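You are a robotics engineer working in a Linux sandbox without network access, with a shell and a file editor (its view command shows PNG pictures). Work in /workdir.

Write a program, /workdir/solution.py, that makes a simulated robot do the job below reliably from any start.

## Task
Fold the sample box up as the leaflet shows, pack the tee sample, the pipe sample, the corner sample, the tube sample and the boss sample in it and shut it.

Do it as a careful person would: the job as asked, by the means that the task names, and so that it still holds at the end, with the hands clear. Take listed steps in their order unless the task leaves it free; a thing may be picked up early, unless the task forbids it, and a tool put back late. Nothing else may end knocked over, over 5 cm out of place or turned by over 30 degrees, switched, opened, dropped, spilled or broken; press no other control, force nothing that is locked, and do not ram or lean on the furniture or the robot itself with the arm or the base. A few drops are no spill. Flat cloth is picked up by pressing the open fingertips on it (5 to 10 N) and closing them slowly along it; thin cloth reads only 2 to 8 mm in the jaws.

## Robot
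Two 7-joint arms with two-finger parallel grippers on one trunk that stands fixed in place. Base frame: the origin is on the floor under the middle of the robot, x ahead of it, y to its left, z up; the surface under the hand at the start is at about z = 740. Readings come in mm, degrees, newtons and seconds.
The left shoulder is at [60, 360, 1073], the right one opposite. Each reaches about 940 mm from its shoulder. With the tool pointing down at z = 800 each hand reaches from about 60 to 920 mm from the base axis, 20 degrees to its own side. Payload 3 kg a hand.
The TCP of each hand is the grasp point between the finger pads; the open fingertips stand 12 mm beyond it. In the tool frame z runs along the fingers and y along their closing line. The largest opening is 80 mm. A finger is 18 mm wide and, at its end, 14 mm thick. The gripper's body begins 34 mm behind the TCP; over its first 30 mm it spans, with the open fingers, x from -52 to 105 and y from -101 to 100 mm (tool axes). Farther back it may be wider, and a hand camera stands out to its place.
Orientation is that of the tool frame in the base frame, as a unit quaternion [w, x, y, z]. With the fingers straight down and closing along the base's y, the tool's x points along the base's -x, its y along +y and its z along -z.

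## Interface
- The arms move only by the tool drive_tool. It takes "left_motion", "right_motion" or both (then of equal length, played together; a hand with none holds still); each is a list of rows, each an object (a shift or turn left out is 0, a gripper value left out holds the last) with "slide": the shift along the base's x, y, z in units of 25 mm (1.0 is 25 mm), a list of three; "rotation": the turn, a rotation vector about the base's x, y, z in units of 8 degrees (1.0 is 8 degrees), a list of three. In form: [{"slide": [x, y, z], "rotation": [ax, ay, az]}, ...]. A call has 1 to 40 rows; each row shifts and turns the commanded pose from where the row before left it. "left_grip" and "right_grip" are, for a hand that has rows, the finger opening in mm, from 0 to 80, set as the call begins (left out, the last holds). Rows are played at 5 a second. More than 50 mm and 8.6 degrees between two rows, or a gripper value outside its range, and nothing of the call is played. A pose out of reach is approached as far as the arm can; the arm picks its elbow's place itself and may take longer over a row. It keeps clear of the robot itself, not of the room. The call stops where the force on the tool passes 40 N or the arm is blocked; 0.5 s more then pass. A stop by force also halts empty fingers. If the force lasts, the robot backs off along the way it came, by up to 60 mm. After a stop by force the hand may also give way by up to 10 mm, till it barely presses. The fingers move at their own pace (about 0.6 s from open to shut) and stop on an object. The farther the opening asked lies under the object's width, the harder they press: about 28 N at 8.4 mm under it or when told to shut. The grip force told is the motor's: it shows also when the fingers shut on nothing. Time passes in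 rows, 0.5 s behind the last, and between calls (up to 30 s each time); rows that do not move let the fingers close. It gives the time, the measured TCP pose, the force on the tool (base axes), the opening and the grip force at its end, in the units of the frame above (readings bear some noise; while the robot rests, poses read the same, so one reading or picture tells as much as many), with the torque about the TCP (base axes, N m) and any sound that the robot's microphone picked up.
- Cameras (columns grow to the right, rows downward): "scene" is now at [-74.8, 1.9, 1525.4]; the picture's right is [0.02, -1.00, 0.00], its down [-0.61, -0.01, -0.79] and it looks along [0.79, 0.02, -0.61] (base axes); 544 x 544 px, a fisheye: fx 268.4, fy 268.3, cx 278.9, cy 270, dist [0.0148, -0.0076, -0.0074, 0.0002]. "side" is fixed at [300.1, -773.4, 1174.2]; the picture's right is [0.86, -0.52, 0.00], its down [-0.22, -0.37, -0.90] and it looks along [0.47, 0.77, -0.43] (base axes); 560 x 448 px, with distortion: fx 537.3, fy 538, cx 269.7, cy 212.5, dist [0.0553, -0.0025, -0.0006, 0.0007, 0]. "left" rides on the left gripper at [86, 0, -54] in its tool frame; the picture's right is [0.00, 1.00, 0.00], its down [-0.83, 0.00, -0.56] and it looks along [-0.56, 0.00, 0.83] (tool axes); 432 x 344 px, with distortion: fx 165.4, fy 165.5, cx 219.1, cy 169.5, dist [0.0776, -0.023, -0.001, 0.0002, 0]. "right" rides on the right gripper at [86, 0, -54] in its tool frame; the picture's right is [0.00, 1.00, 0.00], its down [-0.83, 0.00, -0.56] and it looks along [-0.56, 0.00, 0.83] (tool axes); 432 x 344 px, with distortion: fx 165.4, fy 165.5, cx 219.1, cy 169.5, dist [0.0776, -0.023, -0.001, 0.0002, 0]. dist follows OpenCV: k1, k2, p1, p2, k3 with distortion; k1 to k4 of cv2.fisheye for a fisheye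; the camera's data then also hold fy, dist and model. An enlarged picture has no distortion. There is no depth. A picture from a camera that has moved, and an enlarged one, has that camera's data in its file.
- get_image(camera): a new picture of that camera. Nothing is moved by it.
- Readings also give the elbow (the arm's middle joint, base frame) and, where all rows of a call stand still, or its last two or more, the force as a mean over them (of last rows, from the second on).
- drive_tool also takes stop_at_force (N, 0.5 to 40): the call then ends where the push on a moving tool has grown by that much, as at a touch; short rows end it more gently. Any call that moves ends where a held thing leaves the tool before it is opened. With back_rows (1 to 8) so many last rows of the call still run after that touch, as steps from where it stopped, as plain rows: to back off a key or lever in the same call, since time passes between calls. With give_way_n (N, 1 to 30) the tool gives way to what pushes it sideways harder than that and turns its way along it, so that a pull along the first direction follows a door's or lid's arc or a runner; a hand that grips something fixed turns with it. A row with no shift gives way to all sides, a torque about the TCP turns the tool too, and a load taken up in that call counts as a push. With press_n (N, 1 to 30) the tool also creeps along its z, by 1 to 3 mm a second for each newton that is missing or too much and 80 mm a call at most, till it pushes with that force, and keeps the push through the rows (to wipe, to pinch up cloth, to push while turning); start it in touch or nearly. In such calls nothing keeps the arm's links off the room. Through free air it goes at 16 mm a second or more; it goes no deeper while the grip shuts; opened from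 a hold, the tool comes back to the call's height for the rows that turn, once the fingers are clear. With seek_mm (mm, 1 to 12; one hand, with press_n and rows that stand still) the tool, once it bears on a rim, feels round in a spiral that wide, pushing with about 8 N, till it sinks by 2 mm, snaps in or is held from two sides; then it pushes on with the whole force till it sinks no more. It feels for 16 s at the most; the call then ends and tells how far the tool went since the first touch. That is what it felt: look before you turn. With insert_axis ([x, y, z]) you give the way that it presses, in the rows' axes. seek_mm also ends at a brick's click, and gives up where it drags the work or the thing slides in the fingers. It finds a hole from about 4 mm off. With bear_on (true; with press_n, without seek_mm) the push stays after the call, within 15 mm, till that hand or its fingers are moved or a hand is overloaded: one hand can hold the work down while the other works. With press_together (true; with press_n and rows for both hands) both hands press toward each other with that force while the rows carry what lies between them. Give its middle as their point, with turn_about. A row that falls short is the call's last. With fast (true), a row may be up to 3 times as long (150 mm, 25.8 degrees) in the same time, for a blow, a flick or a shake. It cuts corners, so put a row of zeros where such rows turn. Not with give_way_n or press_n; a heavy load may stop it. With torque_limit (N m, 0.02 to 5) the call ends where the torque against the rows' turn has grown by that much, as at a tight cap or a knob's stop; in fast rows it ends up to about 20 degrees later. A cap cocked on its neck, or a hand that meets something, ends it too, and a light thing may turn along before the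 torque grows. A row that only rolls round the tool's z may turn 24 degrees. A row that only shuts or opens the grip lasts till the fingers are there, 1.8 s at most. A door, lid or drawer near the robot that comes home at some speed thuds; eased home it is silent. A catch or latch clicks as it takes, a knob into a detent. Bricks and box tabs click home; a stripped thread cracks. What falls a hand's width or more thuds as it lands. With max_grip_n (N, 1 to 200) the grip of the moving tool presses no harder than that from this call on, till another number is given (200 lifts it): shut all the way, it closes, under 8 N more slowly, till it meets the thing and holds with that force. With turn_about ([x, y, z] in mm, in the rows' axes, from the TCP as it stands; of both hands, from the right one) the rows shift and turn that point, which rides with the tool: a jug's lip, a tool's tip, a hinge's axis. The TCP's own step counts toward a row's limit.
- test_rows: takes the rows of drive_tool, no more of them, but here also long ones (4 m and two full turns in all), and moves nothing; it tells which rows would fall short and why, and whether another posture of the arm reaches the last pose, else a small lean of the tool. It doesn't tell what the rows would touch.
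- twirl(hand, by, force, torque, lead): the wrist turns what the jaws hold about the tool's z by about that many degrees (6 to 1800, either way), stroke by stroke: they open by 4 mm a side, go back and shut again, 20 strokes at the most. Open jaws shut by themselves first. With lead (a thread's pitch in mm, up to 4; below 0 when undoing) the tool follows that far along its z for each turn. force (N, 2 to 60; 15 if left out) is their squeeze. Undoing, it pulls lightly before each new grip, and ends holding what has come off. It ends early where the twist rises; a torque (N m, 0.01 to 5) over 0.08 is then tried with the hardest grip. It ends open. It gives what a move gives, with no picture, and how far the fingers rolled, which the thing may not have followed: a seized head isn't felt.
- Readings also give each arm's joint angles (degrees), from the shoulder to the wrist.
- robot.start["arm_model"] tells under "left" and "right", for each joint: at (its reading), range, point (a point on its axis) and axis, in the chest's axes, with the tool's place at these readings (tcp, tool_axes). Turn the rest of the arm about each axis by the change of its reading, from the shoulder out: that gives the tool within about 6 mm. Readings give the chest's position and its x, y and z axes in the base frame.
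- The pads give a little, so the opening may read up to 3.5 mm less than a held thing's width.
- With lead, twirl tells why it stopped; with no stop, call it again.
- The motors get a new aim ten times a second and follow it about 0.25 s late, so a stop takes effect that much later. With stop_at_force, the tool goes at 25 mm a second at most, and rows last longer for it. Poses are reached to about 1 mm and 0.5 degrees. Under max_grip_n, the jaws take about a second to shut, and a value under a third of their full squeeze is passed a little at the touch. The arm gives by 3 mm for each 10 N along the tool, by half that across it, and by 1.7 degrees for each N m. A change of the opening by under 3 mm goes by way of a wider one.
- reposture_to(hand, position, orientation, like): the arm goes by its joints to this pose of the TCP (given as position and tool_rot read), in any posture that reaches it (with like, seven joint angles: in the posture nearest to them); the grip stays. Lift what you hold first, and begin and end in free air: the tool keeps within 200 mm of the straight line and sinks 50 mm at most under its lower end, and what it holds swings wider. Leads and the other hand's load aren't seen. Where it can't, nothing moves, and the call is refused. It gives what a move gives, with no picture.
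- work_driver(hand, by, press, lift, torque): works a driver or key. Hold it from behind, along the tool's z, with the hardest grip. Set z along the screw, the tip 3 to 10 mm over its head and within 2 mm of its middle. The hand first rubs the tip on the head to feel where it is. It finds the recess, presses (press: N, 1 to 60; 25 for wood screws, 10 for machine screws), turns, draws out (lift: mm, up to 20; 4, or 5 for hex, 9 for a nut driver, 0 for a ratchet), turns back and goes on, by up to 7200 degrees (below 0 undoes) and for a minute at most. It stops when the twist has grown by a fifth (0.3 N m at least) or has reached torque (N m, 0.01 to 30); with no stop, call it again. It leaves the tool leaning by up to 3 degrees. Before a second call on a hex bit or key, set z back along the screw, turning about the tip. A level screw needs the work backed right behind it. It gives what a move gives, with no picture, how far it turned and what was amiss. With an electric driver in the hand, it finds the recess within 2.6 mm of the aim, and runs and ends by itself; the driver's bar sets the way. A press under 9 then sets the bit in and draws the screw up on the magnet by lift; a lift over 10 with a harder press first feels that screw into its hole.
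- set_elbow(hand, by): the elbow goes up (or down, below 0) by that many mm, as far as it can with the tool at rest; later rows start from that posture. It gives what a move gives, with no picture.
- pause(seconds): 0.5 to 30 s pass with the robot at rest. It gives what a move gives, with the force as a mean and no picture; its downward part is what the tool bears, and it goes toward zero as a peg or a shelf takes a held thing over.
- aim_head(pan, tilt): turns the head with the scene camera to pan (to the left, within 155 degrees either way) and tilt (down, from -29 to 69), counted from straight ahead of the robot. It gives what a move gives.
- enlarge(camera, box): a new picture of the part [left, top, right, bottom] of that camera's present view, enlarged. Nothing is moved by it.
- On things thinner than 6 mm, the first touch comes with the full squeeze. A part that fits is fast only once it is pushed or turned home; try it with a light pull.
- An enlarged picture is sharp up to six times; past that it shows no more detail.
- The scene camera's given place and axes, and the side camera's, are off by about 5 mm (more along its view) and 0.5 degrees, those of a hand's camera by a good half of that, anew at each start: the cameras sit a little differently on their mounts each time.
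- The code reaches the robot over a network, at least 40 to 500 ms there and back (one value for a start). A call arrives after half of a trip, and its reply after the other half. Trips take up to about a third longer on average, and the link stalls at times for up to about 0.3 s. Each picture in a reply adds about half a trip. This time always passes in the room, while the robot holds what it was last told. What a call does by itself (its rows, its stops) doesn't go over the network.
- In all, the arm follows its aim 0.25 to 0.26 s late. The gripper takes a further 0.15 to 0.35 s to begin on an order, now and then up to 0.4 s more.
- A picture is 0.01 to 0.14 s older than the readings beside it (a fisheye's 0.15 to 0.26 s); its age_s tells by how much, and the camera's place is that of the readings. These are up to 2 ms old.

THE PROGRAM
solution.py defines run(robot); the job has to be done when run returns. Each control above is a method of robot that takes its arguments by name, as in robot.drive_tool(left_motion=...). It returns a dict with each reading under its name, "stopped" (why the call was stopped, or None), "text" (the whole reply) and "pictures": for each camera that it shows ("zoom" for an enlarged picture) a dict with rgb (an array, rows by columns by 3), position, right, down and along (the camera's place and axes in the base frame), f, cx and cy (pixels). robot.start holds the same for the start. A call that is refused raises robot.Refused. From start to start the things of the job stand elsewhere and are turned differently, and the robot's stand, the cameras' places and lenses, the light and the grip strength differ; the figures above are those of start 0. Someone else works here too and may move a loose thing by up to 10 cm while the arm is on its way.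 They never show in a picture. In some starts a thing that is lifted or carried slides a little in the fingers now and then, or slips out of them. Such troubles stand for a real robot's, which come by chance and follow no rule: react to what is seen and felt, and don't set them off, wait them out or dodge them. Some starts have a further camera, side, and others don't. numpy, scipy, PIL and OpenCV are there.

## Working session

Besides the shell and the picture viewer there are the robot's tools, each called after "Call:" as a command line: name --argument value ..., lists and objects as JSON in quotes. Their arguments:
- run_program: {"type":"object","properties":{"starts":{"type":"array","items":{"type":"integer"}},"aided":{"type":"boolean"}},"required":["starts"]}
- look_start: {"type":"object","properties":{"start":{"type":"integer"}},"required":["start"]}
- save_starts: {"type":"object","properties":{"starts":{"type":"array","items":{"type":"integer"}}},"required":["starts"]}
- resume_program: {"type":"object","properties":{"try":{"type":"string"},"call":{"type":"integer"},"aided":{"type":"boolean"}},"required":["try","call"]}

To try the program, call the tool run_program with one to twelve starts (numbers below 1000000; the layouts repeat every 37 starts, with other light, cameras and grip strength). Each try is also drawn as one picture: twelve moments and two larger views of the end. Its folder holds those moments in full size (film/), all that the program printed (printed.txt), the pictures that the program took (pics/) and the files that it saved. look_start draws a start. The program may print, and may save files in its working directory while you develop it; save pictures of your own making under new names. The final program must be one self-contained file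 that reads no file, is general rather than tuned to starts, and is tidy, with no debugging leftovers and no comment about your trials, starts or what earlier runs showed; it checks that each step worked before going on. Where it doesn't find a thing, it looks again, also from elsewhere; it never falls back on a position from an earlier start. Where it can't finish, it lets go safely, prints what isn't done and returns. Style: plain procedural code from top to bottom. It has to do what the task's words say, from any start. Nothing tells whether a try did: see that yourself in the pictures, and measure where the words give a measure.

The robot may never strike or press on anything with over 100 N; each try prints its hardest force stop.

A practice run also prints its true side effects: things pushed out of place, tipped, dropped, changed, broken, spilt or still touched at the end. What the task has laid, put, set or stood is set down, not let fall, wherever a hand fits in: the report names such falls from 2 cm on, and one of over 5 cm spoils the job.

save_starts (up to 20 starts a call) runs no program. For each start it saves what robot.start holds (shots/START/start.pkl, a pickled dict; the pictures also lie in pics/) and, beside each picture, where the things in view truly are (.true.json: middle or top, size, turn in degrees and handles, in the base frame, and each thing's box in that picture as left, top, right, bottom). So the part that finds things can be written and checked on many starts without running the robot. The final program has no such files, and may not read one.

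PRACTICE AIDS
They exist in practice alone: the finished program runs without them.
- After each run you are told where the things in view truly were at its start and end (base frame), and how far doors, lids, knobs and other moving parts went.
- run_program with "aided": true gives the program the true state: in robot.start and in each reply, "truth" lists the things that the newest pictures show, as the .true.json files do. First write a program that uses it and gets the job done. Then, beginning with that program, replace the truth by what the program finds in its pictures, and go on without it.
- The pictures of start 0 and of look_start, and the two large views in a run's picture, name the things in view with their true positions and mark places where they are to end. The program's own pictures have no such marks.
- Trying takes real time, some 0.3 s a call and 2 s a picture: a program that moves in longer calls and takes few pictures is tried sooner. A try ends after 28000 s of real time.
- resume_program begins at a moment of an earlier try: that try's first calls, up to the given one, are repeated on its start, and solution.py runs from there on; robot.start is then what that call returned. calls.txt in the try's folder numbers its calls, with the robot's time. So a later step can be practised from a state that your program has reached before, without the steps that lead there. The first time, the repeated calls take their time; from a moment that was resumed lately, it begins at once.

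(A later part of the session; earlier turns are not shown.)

Call:
run_program --starts '[101,112,113,114,115,116,117,118,119,120,121,122]' --aided true

```text
start 101: the program ran to its end; ended at 1259 s after 577 calls; force stops 2, the hardest at 41 N; side effects: none; picture: runs/078_start101/film.png
truly, at the start (base frame, mm): sample box middle [655.0, -171.0, 741.0], turned -2.0 degrees; tee sample middle [825.0, 211.0, 755.0], turned -133.0 degrees; sample box inside top [655.0, -170.0, 743.0], turned -2.0 degrees; pipe sample middle [540.0, 134.0, 755.0], turned 10.0 degrees; corner sample middle [893.0, 156.0, 755.0], turned -178.0 degrees; tube sample middle [566.0, 206.0, 755.0], turned -105.0 degrees; boss sample middle [671.0, 203.0, 754.0], turned 173.0 degrees; sample box left side middle [538.0, -167.0, 741.0], turned to 0.0 degrees (shut 90.0, open 0.0); sample box back wall middle [659.0, -64.0, 741.0], turned to -0.0 degrees (shut 90.0, open 0.0); sample box left back ear middle [542.0, -61.0, 741.0], turned to 0.0 degrees (shut 90.0, open 0.0); sample box front wall middle [651.0, -279.0, 741.0], turned to -0.0 degrees (shut 90.0, open 0.0); sample box left front ear middle [534.0, -275.0, 741.0], turned to -0.0 degrees (shut 90.0, open 0.0); sample box wall top middle [650.0, -308.0, 741.0], turned to -0.0 degrees (shut 90.0, open 0.0); sample box right side middle [772.0, -176.0, 741.0], turned to 0.0 degrees (shut 90.0, open 0.0); sample box right back ear middle [776.0, -69.0, 741.0], turned to 0.0 degrees (shut 90.0, open 0.0); sample box lid middle [662.0, 38.0, 741.0], turned to 0.0 degrees (shut 90.0, open 0.0)
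truly, at the end (base frame, mm): sample box middle [611.0, 65.0, 741.0], turned -180.0 degrees; tee sample middle [559.0, 91.0, 758.0], turned -89.0 degrees; sample box inside top [611.0, 64.0, 743.0], turned -180.0 degrees; pipe sample middle [641.0, 35.0, 758.0], turned -37.0 degrees; corner sample middle [648.0, 94.0, 758.0], turned -89.0 degrees; tube sample middle [582.0, 30.0, 758.0], turned -88.0 degrees; boss sample middle [607.0, 102.0, 757.0], turned -179.0 degrees
truly, parts that move: sample box left side turns from 90 (shut) to 0 (open) degrees: 0 at the start, 0 to 144 on the way, 90.5 at the end; sample box back wall turns from 90 (shut) to 0 (open) degrees: -0 at the start, -1.7 to 38 on the way, 0 at the end; sample box left back ear turns from 90 (shut) to 0 (open) degrees: 0 at the start, -21.5 to 155.2 on the way, 90.8 at the end; sample box front wall turns from 90 (shut) to 0 (open) degrees: -0 at the start, -0.2 to 90.7 on the way, 89.5 at the end; sample box left front ear turns from 90 (shut) to 0 (open) degrees: -0 at the start, -21.5 to 154.5 on the way, 89.6 at the end; sample box wall top turns from 90 (shut) to 0 (open) degrees: -0 at the start, -0.1 to 97.6 on the way, 83.6 at the end; sample box right side turns from 90 (shut) to 0 (open) degrees: 0 at the start, 0 to 139.5 on the way, 88.9 at the end; sample box right back ear turns from 90 (shut) to 0 (open) degrees: 0 at the start, -10.1 to 154.9 on the way, 90.5 at the end

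start 112: the program ran to its end; ended at 1388 s after 597 calls; force stops 4, the hardest at 46 N; side effects: none; picture: runs/078_start112/film.png
truly, at the start (base frame, mm): sample box middle [530.0, -255.0, 741.0], turned -150.0 degrees; tee sample middle [543.0, 31.0, 755.0], turned 95.0 degrees; sample box inside top [531.0, -256.0, 743.0], turned -150.0 degrees; pipe sample middle [542.0, 239.0, 755.0], turned -90.0 degrees; corner sample middle [421.0, 83.0, 755.0], turned 9.0 degrees; tube sample middle [744.0, -72.0, 755.0], turned -19.0 degrees; boss sample middle [622.0, 95.0, 754.0], turned 119.0 degrees; sample box back wall middle [583.0, -348.0, 741.0], turned to -0.0 degrees (shut 90.0, open 0.0); sample box right back ear middle [481.0, -406.0, 741.0], turned to 0.0 degrees (shut 90.0, open 0.0); sample box right side middle [428.0, -313.0, 741.0], turned to 0.0 degrees (shut 90.0, open 0.0); sample box left back ear middle [684.0, -290.0, 741.0], turned to 0.0 degrees (shut 90.0, open 0.0); sample box lid middle [634.0, -437.0, 741.0], turned to 0.0 degrees (shut 90.0, open 0.0); sample box left side middle [631.0, -197.0, 741.0], turned to 0.0 degrees (shut 90.0, open 0.0); sample box front wall middle [476.0, -162.0, 741.0], turned to -0.0 degrees (shut 90.0, open 0.0); sample box right lid wing middle [543.0, -492.0, 741.0], turned to 0.0 degrees (shut 90.0, open 0.0); sample box left lid wing middle [728.0, -387.0, 741.0], turned to 0.0 degrees (shut 90.0, open 0.0)
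truly, at the end (base frame, mm): sample box middle [458.0, 66.0, 741.0], turned 180.0 degrees; tee sample middle [406.0, 92.0, 758.0], turned 90.0 degrees; sample box inside top [458.0, 65.0, 743.0], turned 180.0 degrees; pipe sample middle [488.0, 34.0, 758.0], turned -71.0 degrees; corner sample middle [522.0, 92.0, 758.0], turned 89.0 degrees; tube sample middle [426.0, 33.0, 758.0], turned 89.0 degrees; boss sample middle [454.0, 102.0, 757.0], turned 179.0 degrees; sample box lid flap middle [456.0, -181.0, 858.0], turned to 65.5 degrees (shut 90.0, open 0.0)
truly, parts that move: sample box back wall turns from 90 (shut) to 0 (open) degrees: -0 at the start, -2.1 to 37.5 on the way, 0 at the end; sample box right back ear turns from 90 (shut) to 0 (open) degrees: 0 at the start, -16.7 to 155 on the way, 90.7 at the end; sample box right side turns from 90 (shut) to 0 (open) degrees: 0 at the start, 0 to 142.3 on the way, 88.8 at the end; sample box left back ear turns from 90 (shut) to 0 (open) degrees: 0 at the start, -21.1 to 154.6 on the way, 90.5 at the end; sample box lid turns from 90 (shut) to 0 (open) degrees: 0 at the start, -3.8 to 84.3 on the way, 38.7 at the end; sample box left side turns from 90 (shut) to 0 (open) degrees: 0 at the start, 0 to 143.9 on the way, 89.9 at the end; sample box front wall turns from 90 (shut) to 0 (open) degrees: -0 at the start, -0.1 to 90.9 on the way, 89.5 at the end; sample box right lid wing turns from 90 (shut) to 0 (open) degrees: 0 at the start, 0 to 160.7 on the way, 93.8 at the end

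start 113: the program ran to its end; ended at 1310 s after 567 calls; force stops 2, the hardest at 45 N; side effects: none; picture: runs/078_start113/film.png
truly, at the start (base frame, mm): sample box middle [638.0, -90.0, 741.0], turned -173.0 degrees; tee sample middle [695.0, 250.0, 755.0], turned 92.0 degrees; sample box inside top [638.0, -91.0, 743.0], turned -173.0 degrees; pipe sample middle [737.0, 113.0, 755.0], turned -80.0 degrees; corner sample middle [636.0, 353.0, 755.0], turned -105.0 degrees; tube sample middle [458.0, 249.0, 755.0], turned 82.0 degrees; boss sample middle [535.0, 204.0, 754.0], turned 155.0 degrees; sample box right back ear middle [535.0, -210.0, 741.0], turned to 0.0 degrees (shut 90.0, open 0.0); sample box right side middle [522.0, -104.0, 741.0], turned to 0.0 degrees (shut 90.0, open 0.0); sample box back wall middle [651.0, -196.0, 741.0], turned to -0.0 degrees (shut 90.0, open 0.0); sample box right lid wing middle [558.0, -314.0, 741.0], turned to 0.0 degrees (shut 90.0, open 0.0); sample box lid middle [664.0, -297.0, 741.0], turned to 0.0 degrees (shut 90.0, open 0.0); sample box right front ear middle [508.0, 3.0, 741.0], turned to -0.0 degrees (shut 90.0, open 0.0); sample box front wall middle [624.0, 17.0, 741.0], turned to -0.0 degrees (shut 90.0, open 0.0); sample box left back ear middle [767.0, -181.0, 741.0], turned to 0.0 degrees (shut 90.0, open 0.0); sample box left side middle [754.0, -75.0, 741.0], turned to 0.0 degrees (shut 90.0, open 0.0)
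truly, at the end (base frame, mm): sample box middle [508.0, 65.0, 741.0], turned -179.0 degrees; tee sample middle [454.0, 95.0, 758.0], turned 91.0 degrees; sample box inside top [508.0, 63.0, 743.0], turned -179.0 degrees; pipe sample middle [537.0, 34.0, 758.0], turned -97.0 degrees; corner sample middle [542.0, 94.0, 758.0], turned -89.0 degrees; tube sample middle [477.0, 30.0, 758.0], turned 92.0 degrees; boss sample middle [502.0, 99.0, 757.0], turned -178.0 degrees; sample box lid flap middle [513.0, -181.0, 859.0], turned to 64.4 degrees (shut 90.0, open 0.0)
truly, parts that move: sample box right back ear turns from 90 (shut) to 0 (open) degrees: 0 at the start, -14.2 to 155.4 on the way, 90.9 at the end; sample box right side turns from 90 (shut) to 0 (open) degrees: 0 at the start, 0 to 141.4 on the way, 88.9 at the end; sample box back wall turns from 90 (shut) to 0 (open) degrees: -0 at the start, -0.9 to 36.5 on the way, 0 at the end; sample box right lid wing turns from 90 (shut) to 0 (open) degrees: 0 at the start, 0 to 156.8 on the way, 91.5 at the end; sample box lid turns from 90 (shut) to 0 (open) degrees: 0 at the start, -1.7 to 84.7 on the way, 39.5 at the end; sample box right front ear turns from 90 (shut) to 0 (open) degrees: -0 at the start, -14.2 to 154.9 on the way, 89.6 at the end; sample box front wall turns from 90 (shut) to 0 (open) degrees: -0 at the start, -1.8 to 90.8 on the way, 89.5 at the end; sample box left back ear turns from 90 (shut) to 0 (open) degrees: 0 at the start, -16 to 154.6 on the way, 90.4 at the end

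start 114: the program ran to its end; ended at 1261 s after 569 calls; force stops 3, the hardest at 43 N; side effects: none; picture: runs/078_start114/film.png
truly, at the start (base frame, mm): sample box middle [625.0, -304.0, 741.0], turned -179.0 degrees; tee sample middle [511.0, 68.0, 755.0], turned -11.0 degrees; sample box inside top [625.0, -306.0, 743.0], turned -179.0 degrees; pipe sample middle [721.0, 168.0, 755.0], turned -43.0 degrees; corner sample middle [592.0, 18.0, 755.0], turned -5.0 degrees; tube sample middle [435.0, 1.0, 755.0], turned -98.0 degrees; boss sample middle [642.0, 137.0, 754.0], turned -4.0 degrees; sample box right front ear middle [507.0, -199.0, 741.0], turned to -0.0 degrees (shut 90.0, open 0.0); sample box right side middle [508.0, -306.0, 741.0], turned to 0.0 degrees (shut 90.0, open 0.0); sample box front wall middle [624.0, -197.0, 741.0], turned to -0.0 degrees (shut 90.0, open 0.0); sample box wall top middle [623.0, -168.0, 741.0], turned to -0.0 degrees (shut 90.0, open 0.0); sample box inner wall middle [623.0, -140.0, 741.0], turned to -0.0 degrees (shut 90.0, open 0.0); sample box right back ear middle [510.0, -413.0, 741.0], turned to 0.0 degrees (shut 90.0, open 0.0); sample box back wall middle [627.0, -412.0, 741.0], turned to -0.0 degrees (shut 90.0, open 0.0); sample box left front ear middle [741.0, -195.0, 741.0], turned to -0.0 degrees (shut 90.0, open 0.0); sample box left side middle [743.0, -302.0, 741.0], turned to 0.0 degrees (shut 90.0, open 0.0)
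truly, at the end (base frame, mm): sample box middle [508.0, 66.0, 741.0], turned -179.0 degrees; tee sample middle [454.0, 92.0, 758.0], turned 92.0 degrees; sample box inside top [508.0, 65.0, 743.0], turned -179.0 degrees; pipe sample middle [538.0, 36.0, 758.0], turned -35.0 degrees; corner sample middle [571.0, 99.0, 758.0], turned 92.0 degrees; tube sample middle [478.0, 34.0, 758.0], turned -88.0 degrees; boss sample middle [503.0, 104.0, 757.0], turned 2.0 degrees; sample box lid flap middle [515.0, -191.0, 846.0], turned to 65.3 degrees (shut 90.0, open 0.0)
truly, parts that move: sample box right front ear turns from 90 (shut) to 0 (open) degrees: -0 at the start, -17 to 155.6 on the way, 89.6 at the end; sample box right side turns from 90 (shut) to 0 (open) degrees: 0 at the start, 0 to 142.3 on the way, 88.9 at the end; sample box front wall turns from 90 (shut) to 0 (open) degrees: -0 at the start, -0.1 to 90.8 on the way, 89.5 at the end; sample box wall top turns from 90 (shut) to 0 (open) degrees: -0 at the start, -0.2 to 97.9 on the way, 81.5 at the end; sample box inner wall turns from 90 (shut) to 0 (open) degrees: -0 at the start, -0 to 108.2 on the way, 97.6 at the end; sample box right back ear turns from 90 (shut) to 0 (open) degrees: 0 at the start, -16.9 to 154.7 on the way, 90.5 at the end; sample box back wall turns from 90 (shut) to 0 (open) degrees: -0 at the start, -1.8 to 38.5 on the way, 0 at the end; sample box left front ear turns from 90 (shut) to 0 (open) degrees: -0 at the start, -20.7 to 154.9 on the way, 89.6 at the end

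start 115: the program ran to its end; ended at 1445 s after 602 calls; force stops 1, the hardest at 44 N; side effects: none; picture: runs/078_start115/film.png
truly, at the start (base frame, mm): sample box middle [579.0, -86.0, 741.0], turned -168.0 degrees; tee sample middle [595.0, 139.0, 755.0], turned -89.0 degrees; sample box inside top [580.0, -87.0, 743.0], turned -168.0 degrees; pipe sample middle [737.0, 60.0, 755.0], turned 162.0 degrees; corner sample middle [826.0, 79.0, 755.0], turned 135.0 degrees; tube sample middle [678.0, 182.0, 755.0], turned -99.0 degrees; boss sample middle [563.0, 221.0, 754.0], turned 105.0 degrees; sample box inner wall middle [546.0, 75.0, 741.0], turned to -0.0 degrees (shut 90.0, open 0.0); sample box right side middle [465.0, -110.0, 741.0], turned to 0.0 degrees (shut 90.0, open 0.0); sample box right back ear middle [487.0, -214.0, 741.0], turned to 0.0 degrees (shut 90.0, open 0.0); sample box back wall middle [601.0, -191.0, 741.0], turned to -0.0 degrees (shut 90.0, open 0.0); sample box wall top middle [552.0, 48.0, 741.0], turned to -0.0 degrees (shut 90.0, open 0.0); sample box right front ear middle [443.0, -4.0, 741.0], turned to -0.0 degrees (shut 90.0, open 0.0); sample box front wall middle [558.0, 19.0, 741.0], turned to -0.0 degrees (shut 90.0, open 0.0); sample box left front ear middle [672.0, 43.0, 741.0], turned to -0.0 degrees (shut 90.0, open 0.0); sample box left side middle [694.0, -62.0, 741.0], turned to 0.0 degrees (shut 90.0, open 0.0)
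truly, at the end (base frame, mm): sample box middle [511.0, 66.0, 741.0], turned -180.0 degrees; tee sample middle [456.0, 94.0, 758.0], turned -90.0 degrees; sample box inside top [511.0, 64.0, 743.0], turned -180.0 degrees; pipe sample middle [542.0, 35.0, 758.0], turned -134.0 degrees; corner sample middle [574.0, 95.0, 758.0], turned 91.0 degrees; tube sample middle [481.0, 30.0, 758.0], turned -90.0 degrees; boss sample middle [506.0, 96.0, 757.0], turned 91.0 degrees; sample box lid flap middle [513.0, -186.0, 853.0], turned to 63.4 degrees (shut 90.0, open 0.0)
truly, parts that move: sample box inner wall turns from 90 (shut) to 0 (open) degrees: -0 at the start, -0 to 108.5 on the way, 97.8 at the end; sample box right side turns from 90 (shut) to 0 (open) degrees: 0 at the start, 0 to 142.8 on the way, 88.8 at the end; sample box right back ear turns from 90 (shut) to 0 (open) degrees: 0 at the start, -18.2 to 155.3 on the way, 90.9 at the end; sample box back wall turns from 90 (shut) to 0 (open) degrees: -0 at the start, -1.6 to 31.9 on the way, 0 at the end; sample box wall top turns from 90 (shut) to 0 (open) degrees: -0 at the start, -0.1 to 97.8 on the way, 81.3 at the end; sample box right front ear turns from 90 (shut) to 0 (open) degrees: -0 at the start, -18.2 to 155.3 on the way, 89.6 at the end; sample box front wall turns from 90 (shut) to 0 (open) degrees: -0 at the start, -0.5 to 90.8 on the way, 89.5 at the end; sample box left front ear turns from 90 (shut) to 0 (open) degrees: -0 at the start, -25.2 to 154.5 on the way, 89.6 at the end

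start 116: the program ran to its end; ended at 1223 s after 566 calls; force stops 2, the hardest at 43 N; side effects: none; picture: runs/078_start116/film.png
truly, at the start (base frame, mm): sample box middle [588.0, -163.0, 741.0], turned 149.0 degrees; tee sample middle [467.0, 293.0, 755.0], turned 113.0 degrees; sample box inside top [588.0, -164.0, 743.0], turned 149.0 degrees; pipe sample middle [635.0, 157.0, 755.0], turned -98.0 degrees; corner sample middle [689.0, 85.0, 755.0], turned -143.0 degrees; tube sample middle [441.0, 49.0, 755.0], turned -23.0 degrees; boss sample middle [493.0, 128.0, 754.0], turned -62.0 degrees; sample box back wall middle [533.0, -255.0, 741.0], turned to -0.0 degrees (shut 90.0, open 0.0); sample box left back ear middle [634.0, -314.0, 741.0], turned to 0.0 degrees (shut 90.0, open 0.0); sample box left side middle [689.0, -223.0, 741.0], turned to 0.0 degrees (shut 90.0, open 0.0); sample box lid middle [481.0, -342.0, 741.0], turned to 0.0 degrees (shut 90.0, open 0.0); sample box right back ear middle [433.0, -194.0, 741.0], turned to 0.0 degrees (shut 90.0, open 0.0); sample box right side middle [488.0, -102.0, 741.0], turned to 0.0 degrees (shut 90.0, open 0.0); sample box left lid wing middle [570.0, -400.0, 741.0], turned to 0.0 degrees (shut 90.0, open 0.0); sample box front wall middle [644.0, -71.0, 741.0], turned to -0.0 degrees (shut 90.0, open 0.0); sample box right lid wing middle [388.0, -290.0, 741.0], turned to 0.0 degrees (shut 90.0, open 0.0)
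truly, at the end (base frame, mm): sample box middle [507.0, 66.0, 741.0], turned -179.0 degrees; tee sample middle [455.0, 92.0, 758.0], turned 91.0 degrees; sample box inside top [507.0, 65.0, 743.0], turned -179.0 degrees; pipe sample middle [538.0, 35.0, 758.0], turned -79.0 degrees; corner sample middle [543.0, 95.0, 758.0], turned -89.0 degrees; tube sample middle [476.0, 35.0, 758.0], turned 91.0 degrees; boss sample middle [504.0, 101.0, 757.0], turned 1.0 degrees; sample box lid flap middle [511.0, -190.0, 848.0], turned to 64.6 degrees (shut 90.0, open 0.0)
truly, parts that move: sample box back wall turns from 90 (shut) to 0 (open) degrees: -0 at the start, -2.5 to 40.5 on the way, 0 at the end; sample box left back ear turns from 90 (shut) to 0 (open) degrees: 0 at the start, -16.4 to 155.1 on the way, 90.7 at the end; sample box left side turns from 90 (shut) to 0 (open) degrees: 0 at the start, 0 to 142.1 on the way, 89.8 at the end; sample box lid turns from 90 (shut) to 0 (open) degrees: 0 at the start, -1.9 to 74.8 on the way, 33.8 at the end; sample box right back ear turns from 90 (shut) to 0 (open) degrees: 0 at the start, -20.5 to 155.4 on the way, 90.8 at the end; sample box right side turns from 90 (shut) to 0 (open) degrees: 0 at the start, 0 to 143.6 on the way, 89 at the end; sample box left lid wing turns from 90 (shut) to 0 (open) degrees: 0 at the start, 0 to 165.5 on the way, 90.2 at the end; sample box front wall turns from 90 (shut) to 0 (open) degrees: -0 at the start, -0.1 to 90.8 on the way, 89.4 at the end

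start 117: the program ran to its end; ended at 1318 s after 553 calls; force stops 4, the hardest at 45 N; side effects: none; picture: runs/078_start117/film.png
truly, at the start (base frame, mm): sample box middle [601.0, -142.0, 741.0], turned -25.0 degrees; tee sample middle [468.0, 93.0, 755.0], turned 7.0 degrees; sample box inside top [602.0, -141.0, 743.0], turned -25.0 degrees; pipe sample middle [606.0, 371.0, 755.0], turned -121.0 degrees; corner sample middle [540.0, 196.0, 755.0], turned 118.0 degrees; tube sample middle [458.0, 171.0, 755.0], turned -4.0 degrees; boss sample middle [605.0, 212.0, 754.0], turned -172.0 degrees; sample box front wall middle [556.0, -240.0, 741.0], turned to 0.0 degrees (shut 90.0, open 0.0); sample box right side middle [708.0, -192.0, 741.0], turned to 0.0 degrees (shut 90.0, open 0.0); sample box wall top middle [544.0, -266.0, 741.0], turned to -0.0 degrees (shut 90.0, open 0.0); sample box right front ear middle [662.0, -289.0, 741.0], turned to -0.0 degrees (shut 90.0, open 0.0); sample box back wall middle [647.0, -45.0, 741.0], turned to 0.0 degrees (shut 90.0, open 0.0); sample box inner wall middle [531.0, -291.0, 741.0], turned to -0.0 degrees (shut 90.0, open 0.0); sample box left side middle [495.0, -93.0, 741.0], turned to 0.0 degrees (shut 90.0, open 0.0); sample box right back ear middle [753.0, -96.0, 741.0], turned to 0.0 degrees (shut 90.0, open 0.0); sample box left front ear middle [450.0, -190.0, 741.0], turned to -0.0 degrees (shut 90.0, open 0.0)
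truly, at the end (base frame, mm): sample box middle [507.0, 61.0, 741.0], turned -179.0 degrees; tee sample middle [455.0, 88.0, 758.0], turned 91.0 degrees; sample box inside top [507.0, 60.0, 743.0], turned -179.0 degrees; pipe sample middle [538.0, 30.0, 758.0], turned -164.0 degrees; corner sample middle [571.0, 92.0, 758.0], turned 91.0 degrees; tube sample middle [476.0, 29.0, 758.0], turned 92.0 degrees; boss sample middle [503.0, 88.0, 757.0], turned -180.0 degrees; sample box lid flap middle [512.0, -187.0, 856.0], turned to 66.0 degrees (shut 90.0, open 0.0)
truly, parts that move: sample box front wall turns from 90 (shut) to 0 (open) degrees: 0 at the start, -0.8 to 90.7 on the way, 89.4 at the end; sample box right side turns from 90 (shut) to 0 (open) degrees: 0 at the start, 0 to 145 on the way, 89.1 at the end; sample box wall top turns from 90 (shut) to 0 (open) degrees: -0 at the start, -0.1 to 97.6 on the way, 87.7 at the end; sample box right front ear turns from 90 (shut) to 0 (open) degrees: -0 at the start, -24.4 to 155.5 on the way, 89.6 at the end; sample box back wall turns from 90 (shut) to 0 (open) degrees: 0 at the start, -1.9 to 39.7 on the way, 0 at the end; sample box inner wall turns from 90 (shut) to 0 (open) degrees: -0 at the start, -0 to 108.6 on the way, 91.5 at the end; sample box left side turns from 90 (shut) to 0 (open) degrees: 0 at the start, 0 to 145.3 on the way, 90.2 at the end; sample box right back ear turns from 90 (shut) to 0 (open) degrees: 0 at the start, -24.3 to 155.3 on the way, 90.9 at the end

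start 118: the program ran to its end; ended at 1341 s after 565 calls; force stops 1, the hardest at 42 N; side effects: none; picture: runs/078_start118/film.png
truly, at the start (base frame, mm): sample box middle [716.0, -190.0, 741.0], turned 160.0 degrees; tee sample middle [683.0, 40.0, 755.0], turned -8.0 degrees; sample box inside top [715.0, -192.0, 743.0], turned 160.0 degrees; pipe sample middle [817.0, 3.0, 755.0], turned -165.0 degrees; corner sample middle [828.0, 136.0, 755.0], turned 167.0 degrees; tube sample middle [630.0, 150.0, 755.0], turned 68.0 degrees; boss sample middle [741.0, 129.0, 754.0], turned 73.0 degrees; sample box right back ear middle [570.0, -251.0, 741.0], turned to 0.0 degrees (shut 90.0, open 0.0); sample box back wall middle [680.0, -291.0, 741.0], turned to -0.0 degrees (shut 90.0, open 0.0); sample box right side middle [605.0, -151.0, 741.0], turned to 0.0 degrees (shut 90.0, open 0.0); sample box right lid wing middle [544.0, -354.0, 741.0], turned to 0.0 degrees (shut 90.0, open 0.0); sample box lid middle [645.0, -387.0, 741.0], turned to 0.0 degrees (shut 90.0, open 0.0); sample box left back ear middle [790.0, -330.0, 741.0], turned to 0.0 degrees (shut 90.0, open 0.0); sample box right front ear middle [642.0, -50.0, 741.0], turned to -0.0 degrees (shut 90.0, open 0.0); sample box front wall middle [752.0, -89.0, 741.0], turned to -0.0 degrees (shut 90.0, open 0.0); sample box lid flap middle [612.0, -479.0, 741.0], turned to 0.0 degrees (shut 90.0, open 0.0)
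truly, at the end (base frame, mm): sample box middle [610.0, 66.0, 741.0], turned -179.0 degrees; tee sample middle [557.0, 93.0, 758.0], turned 91.0 degrees; sample box inside top [610.0, 64.0, 743.0], turned -179.0 degrees; pipe sample middle [641.0, 33.0, 758.0], turned -145.0 degrees; corner sample middle [645.0, 94.0, 758.0], turned -89.0 degrees; tube sample middle [578.0, 34.0, 758.0], turned 91.0 degrees; boss sample middle [603.0, 97.0, 757.0], turned 92.0 degrees
truly, parts that move: sample box right back ear turns from 90 (shut) to 0 (open) degrees: 0 at the start, -12.9 to 155.4 on the way, 91.1 at the end; sample box back wall turns from 90 (shut) to 0 (open) degrees: -0 at the start, -0.6 to 38.3 on the way, 0 at the end; sample box right side turns from 90 (shut) to 0 (open) degrees: 0 at the start, 0 to 140.8 on the way, 88.8 at the end; sample box right lid wing turns from 90 (shut) to 0 (open) degrees: 0 at the start, 0 to 156.7 on the way, 91.4 at the end; sample box lid turns from 90 (shut) to 0 (open) degrees: 0 at the start, -1.8 to 76.7 on the way, 34.4 at the end; sample box left back ear turns from 90 (shut) to 0 (open) degrees: 0 at the start, -21.7 to 155.4 on the way, 91 at the end; sample box right front ear turns from 90 (shut) to 0 (open) degrees: -0 at the start, -13 to 155.5 on the way, 89.6 at the end; sample box front wall turns from 90 (shut) to 0 (open) degrees: -0 at the start, -0.8 to 90.8 on the way, 89.5 at the end

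start 119: the program ran to its end; ended at 1127 s after 535 calls; force stops 2, the hardest at 45 N; side effects: none; picture: runs/078_start119/film.png
truly, at the start (base frame, mm): sample box middle [617.0, -108.0, 741.0], turned -152.0 degrees; tee sample middle [569.0, 293.0, 755.0], turned 105.0 degrees; sample box inside top [617.0, -110.0, 743.0], turned -152.0 degrees; pipe sample middle [870.0, 105.0, 755.0], turned 86.0 degrees; corner sample middle [801.0, 279.0, 755.0], turned 107.0 degrees; tube sample middle [731.0, 193.0, 755.0], turned 90.0 degrees; boss sample middle [598.0, 130.0, 754.0], turned -25.0 degrees; sample box right side middle [513.0, -163.0, 741.0], turned to 0.0 degrees (shut 90.0, open 0.0); sample box right front ear middle [463.0, -68.0, 741.0], turned to -0.0 degrees (shut 90.0, open 0.0); sample box front wall middle [567.0, -13.0, 741.0], turned to -0.0 degrees (shut 90.0, open 0.0); sample box right back ear middle [563.0, -257.0, 741.0], turned to 0.0 degrees (shut 90.0, open 0.0); sample box back wall middle [667.0, -203.0, 741.0], turned to -0.0 degrees (shut 90.0, open 0.0); sample box wall top middle [553.0, 12.0, 741.0], turned to -0.0 degrees (shut 90.0, open 0.0); sample box inner wall middle [540.0, 37.0, 741.0], turned to -0.0 degrees (shut 90.0, open 0.0); sample box left side middle [720.0, -54.0, 741.0], turned to 0.0 degrees (shut 90.0, open 0.0); sample box left front ear middle [670.0, 41.0, 741.0], turned to -0.0 degrees (shut 90.0, open 0.0)
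truly, at the end (base frame, mm): sample box middle [557.0, 63.0, 741.0], turned -180.0 degrees; tee sample middle [505.0, 87.0, 758.0], turned 91.0 degrees; sample box inside top [557.0, 61.0, 743.0], turned -180.0 degrees; pipe sample middle [587.0, 22.0, 758.0], turned 22.0 degrees; corner sample middle [620.0, 88.0, 758.0], turned 90.0 degrees; tube sample middle [525.0, 30.0, 758.0], turned 90.0 degrees; boss sample middle [551.0, 95.0, 757.0], turned -3.0 degrees; sample box lid flap middle [558.0, -194.0, 848.0], turned to 63.4 degrees (shut 90.0, open 0.0)
truly, parts that move: sample box right side turns from 90 (shut) to 0 (open) degrees: 0 at the start, 0 to 140.8 on the way, 88.7 at the end; sample box right front ear turns from 90 (shut) to 0 (open) degrees: -0 at the start, -12.8 to 156.1 on the way, 89.6 at the end; sample box front wall turns from 90 (shut) to 0 (open) degrees: -0 at the start, -1.4 to 90.8 on the way, 89.6 at the end; sample box right back ear turns from 90 (shut) to 0 (open) degrees: 0 at the start, -12.8 to 155.5 on the way, 90.8 at the end; sample box back wall turns from 90 (shut) to 0 (open) degrees: -0 at the start, -1.1 to 36.4 on the way, 0 at the end; sample box wall top turns from 90 (shut) to 0 (open) degrees: -0 at the start, -0.1 to 97.7 on the way, 78.5 at the end; sample box inner wall turns from 90 (shut) to 0 (open) degrees: -0 at the start, -0 to 111 on the way, 100.5 at the end; sample box left side turns from 90 (shut) to 0 (open) degrees: 0 at the start, 0 to 143.4 on the way, 90.4 at the end

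start 120: the program ran to its end; ended at 1352 s after 553 calls; force stops 2, the hardest at 46 N; side effects: none; picture: runs/078_start120/film.png
truly, at the start (base frame, mm): sample box middle [545.0, -192.0, 741.0], turned -162.0 degrees; tee sample middle [755.0, 213.0, 755.0], turned -74.0 degrees; sample box inside top [546.0, -193.0, 743.0], turned -162.0 degrees; pipe sample middle [716.0, 53.0, 755.0], turned -126.0 degrees; corner sample middle [483.0, 185.0, 755.0], turned -148.0 degrees; tube sample middle [535.0, 87.0, 755.0], turned 119.0 degrees; boss sample middle [554.0, 163.0, 754.0], turned -125.0 degrees; sample box left side middle [657.0, -155.0, 741.0], turned to 0.0 degrees (shut 90.0, open 0.0); sample box left back ear middle [690.0, -256.0, 741.0], turned to 0.0 degrees (shut 90.0, open 0.0); sample box back wall middle [579.0, -293.0, 741.0], turned to -0.0 degrees (shut 90.0, open 0.0); sample box left front ear middle [623.0, -53.0, 741.0], turned to -0.0 degrees (shut 90.0, open 0.0); sample box front wall middle [512.0, -90.0, 741.0], turned to -0.0 degrees (shut 90.0, open 0.0); sample box wall top middle [503.0, -62.0, 741.0], turned to -0.0 degrees (shut 90.0, open 0.0); sample box right side middle [434.0, -229.0, 741.0], turned to 0.0 degrees (shut 90.0, open 0.0); sample box left lid wing middle [714.0, -360.0, 741.0], turned to 0.0 degrees (shut 90.0, open 0.0); sample box lid middle [612.0, -390.0, 741.0], turned to 0.0 degrees (shut 90.0, open 0.0)
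truly, at the end (base frame, mm): sample box middle [508.0, 65.0, 741.0], turned -180.0 degrees; tee sample middle [457.0, 91.0, 758.0], turned -90.0 degrees; sample box inside top [508.0, 64.0, 743.0], turned -180.0 degrees; pipe sample middle [538.0, 33.0, 758.0], turned -132.0 degrees; corner sample middle [545.0, 94.0, 758.0], turned -90.0 degrees; tube sample middle [477.0, 36.0, 758.0], turned 91.0 degrees; boss sample middle [504.0, 102.0, 757.0], turned -90.0 degrees; sample box lid flap middle [508.0, -192.0, 847.0], turned to 64.5 degrees (shut 90.0, open 0.0)
truly, parts that move: sample box left side turns from 90 (shut) to 0 (open) degrees: 0 at the start, 0 to 144.7 on the way, 89.8 at the end; sample box left back ear turns from 90 (shut) to 0 (open) degrees: 0 at the start, -23.3 to 155.6 on the way, 91.2 at the end; sample box back wall turns from 90 (shut) to 0 (open) degrees: -0 at the start, -3.1 to 40.2 on the way, 0 at the end; sample box left front ear turns from 90 (shut) to 0 (open) degrees: -0 at the start, -23.4 to 154.5 on the way, 89.6 at the end; sample box front wall turns from 90 (shut) to 0 (open) degrees: -0 at the start, -0 to 90.8 on the way, 89.5 at the end; sample box wall top turns from 90 (shut) to 0 (open) degrees: -0 at the start, -0.1 to 97.4 on the way, 85.7 at the end; sample box right side turns from 90 (shut) to 0 (open) degrees: 0 at the start, 0 to 140.7 on the way, 89 at the end; sample box left lid wing turns from 90 (shut) to 0 (open) degrees: 0 at the start, 0 to 165.8 on the way, 90.1 at the end

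start 121: the program ran to its end; ended at 1287 s after 549 calls; force stops 3, the hardest at 47 N; side effects: none; picture: runs/078_start121/film.png
truly, at the start (base frame, mm): sample box middle [580.0, -180.0, 741.0], turned -178.0 degrees; tee sample middle [473.0, 99.0, 755.0], turned 21.0 degrees; sample box inside top [580.0, -182.0, 743.0], turned -178.0 degrees; pipe sample middle [426.0, 270.0, 755.0], turned 73.0 degrees; corner sample middle [703.0, 52.0, 755.0], turned 73.0 degrees; tube sample middle [616.0, 116.0, 755.0], turned -82.0 degrees; boss sample middle [539.0, 154.0, 754.0], turned 12.0 degrees; sample box right side middle [463.0, -185.0, 741.0], turned to 0.0 degrees (shut 90.0, open 0.0); sample box right back ear middle [468.0, -292.0, 741.0], turned to 0.0 degrees (shut 90.0, open 0.0); sample box back wall middle [584.0, -288.0, 741.0], turned to -0.0 degrees (shut 90.0, open 0.0); sample box right front ear middle [458.0, -78.0, 741.0], turned to -0.0 degrees (shut 90.0, open 0.0); sample box front wall middle [575.0, -73.0, 741.0], turned to -0.0 degrees (shut 90.0, open 0.0); sample box right lid wing middle [482.0, -397.0, 741.0], turned to 0.0 degrees (shut 90.0, open 0.0); sample box wall top middle [574.0, -44.0, 741.0], turned to -0.0 degrees (shut 90.0, open 0.0); sample box lid middle [589.0, -390.0, 741.0], turned to 0.0 degrees (shut 90.0, open 0.0); sample box inner wall middle [573.0, -16.0, 741.0], turned to -0.0 degrees (shut 90.0, open 0.0)
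truly, at the end (base frame, mm): sample box middle [456.0, 68.0, 741.0], turned -180.0 degrees; tee sample middle [402.0, 93.0, 758.0], turned 90.0 degrees; sample box inside top [456.0, 66.0, 743.0], turned -180.0 degrees; pipe sample middle [485.0, 37.0, 758.0], turned 166.0 degrees; corner sample middle [518.0, 96.0, 758.0], turned 90.0 degrees; tube sample middle [423.0, 34.0, 758.0], turned -90.0 degrees; boss sample middle [453.0, 105.0, 757.0], turned 0.0 degrees; sample box lid flap middle [457.0, -189.0, 847.0], turned to 64.4 degrees (shut 90.0, open 0.0)
truly, parts that move: sample box right side turns from 90 (shut) to 0 (open) degrees: 0 at the start, 0 to 142.5 on the way, 88.9 at the end; sample box right back ear turns from 90 (shut) to 0 (open) degrees: 0 at the start, -17.4 to 154.9 on the way, 90.7 at the end; sample box back wall turns from 90 (shut) to 0 (open) degrees: -0 at the start, -1.1 to 38.1 on the way, 0 at the end; sample box right front ear turns from 90 (shut) to 0 (open) degrees: -0 at the start, -17.4 to 155.2 on the way, 89.6 at the end; sample box front wall turns from 90 (shut) to 0 (open) degrees: -0 at the start, -1 to 90.9 on the way, 89.5 at the end; sample box right lid wing turns from 90 (shut) to 0 (open) degrees: 0 at the start, 0 to 157.3 on the way, 91.8 at the end; sample box wall top turns from 90 (shut) to 0 (open) degrees: -0 at the start, -0.2 to 97.1 on the way, 85.5 at the end; sample box lid turns from 90 (shut) to 0 (open) degrees: 0 at the start, -1.3 to 76.7 on the way, 33.8 at the end

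start 122: the program ran to its end; ended at 1239 s after 593 calls; force stops 1, the hardest at 42 N; side effects: none; picture: runs/078_start122/film.png
truly, at the start (base frame, mm): sample box middle [663.0, -128.0, 741.0], turned -169.0 degrees; tee sample middle [593.0, 220.0, 755.0], turned 122.0 degrees; sample box inside top [663.0, -129.0, 743.0], turned -169.0 degrees; pipe sample middle [604.0, 100.0, 755.0], turned 138.0 degrees; corner sample middle [726.0, 157.0, 755.0], turned -55.0 degrees; tube sample middle [789.0, 94.0, 755.0], turned 98.0 degrees; boss sample middle [590.0, 329.0, 754.0], turned 9.0 degrees; sample box right side middle [548.0, -150.0, 741.0], turned to 0.0 degrees (shut 90.0, open 0.0); sample box back wall middle [683.0, -233.0, 741.0], turned to -0.0 degrees (shut 90.0, open 0.0); sample box right back ear middle [568.0, -255.0, 741.0], turned to 0.0 degrees (shut 90.0, open 0.0); sample box front wall middle [643.0, -22.0, 741.0], turned to -0.0 degrees (shut 90.0, open 0.0); sample box right front ear middle [528.0, -44.0, 741.0], turned to -0.0 degrees (shut 90.0, open 0.0); sample box left side middle [778.0, -106.0, 741.0], turned to 0.0 degrees (shut 90.0, open 0.0); sample box lid middle [702.0, -333.0, 741.0], turned to 0.0 degrees (shut 90.0, open 0.0); sample box right lid wing middle [598.0, -357.0, 741.0], turned to 0.0 degrees (shut 90.0, open 0.0); sample box wall top middle [637.0, 6.0, 741.0], turned to -0.0 degrees (shut 90.0, open 0.0)
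truly, at the end (base frame, mm): sample box middle [610.0, 66.0, 741.0], turned -180.0 degrees; tee sample middle [558.0, 94.0, 758.0], turned 91.0 degrees; sample box inside top [610.0, 64.0, 743.0], turned -180.0 degrees; pipe sample middle [641.0, 34.0, 758.0], turned 69.0 degrees; corner sample middle [647.0, 98.0, 758.0], turned -90.0 degrees; tube sample middle [579.0, 33.0, 758.0], turned 90.0 degrees; boss sample middle [605.0, 99.0, 757.0], turned 0.0 degrees
truly, parts that move: sample box right side turns from 90 (shut) to 0 (open) degrees: 0 at the start, 0 to 142.2 on the way, 88.8 at the end; sample box back wall turns from 90 (shut) to 0 (open) degrees: -0 at the start, -1.4 to 37.3 on the way, 0 at the end; sample box right back ear turns from 90 (shut) to 0 (open) degrees: 0 at the start, -16.6 to 155.2 on the way, 90.6 at the end; sample box front wall turns from 90 (shut) to 0 (open) degrees: -0 at the start, -0.2 to 90.7 on the way, 89.5 at the end; sample box right front ear turns from 90 (shut) to 0 (open) degrees: -0 at the start, -16.6 to 155.2 on the way, 89.6 at the end; sample box left side turns from 90 (shut) to 0 (open) degrees: 0 at the start, 0 to 142.2 on the way, 90.2 at the end; sample box lid turns from 90 (shut) to 0 (open) degrees: 0 at the start, -3.8 to 77.4 on the way, 34.3 at the end; sample box right lid wing turns from 90 (shut) to 0 (open) degrees: 0 at the start, 0 to 158.4 on the way, 92.2 at the end
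```

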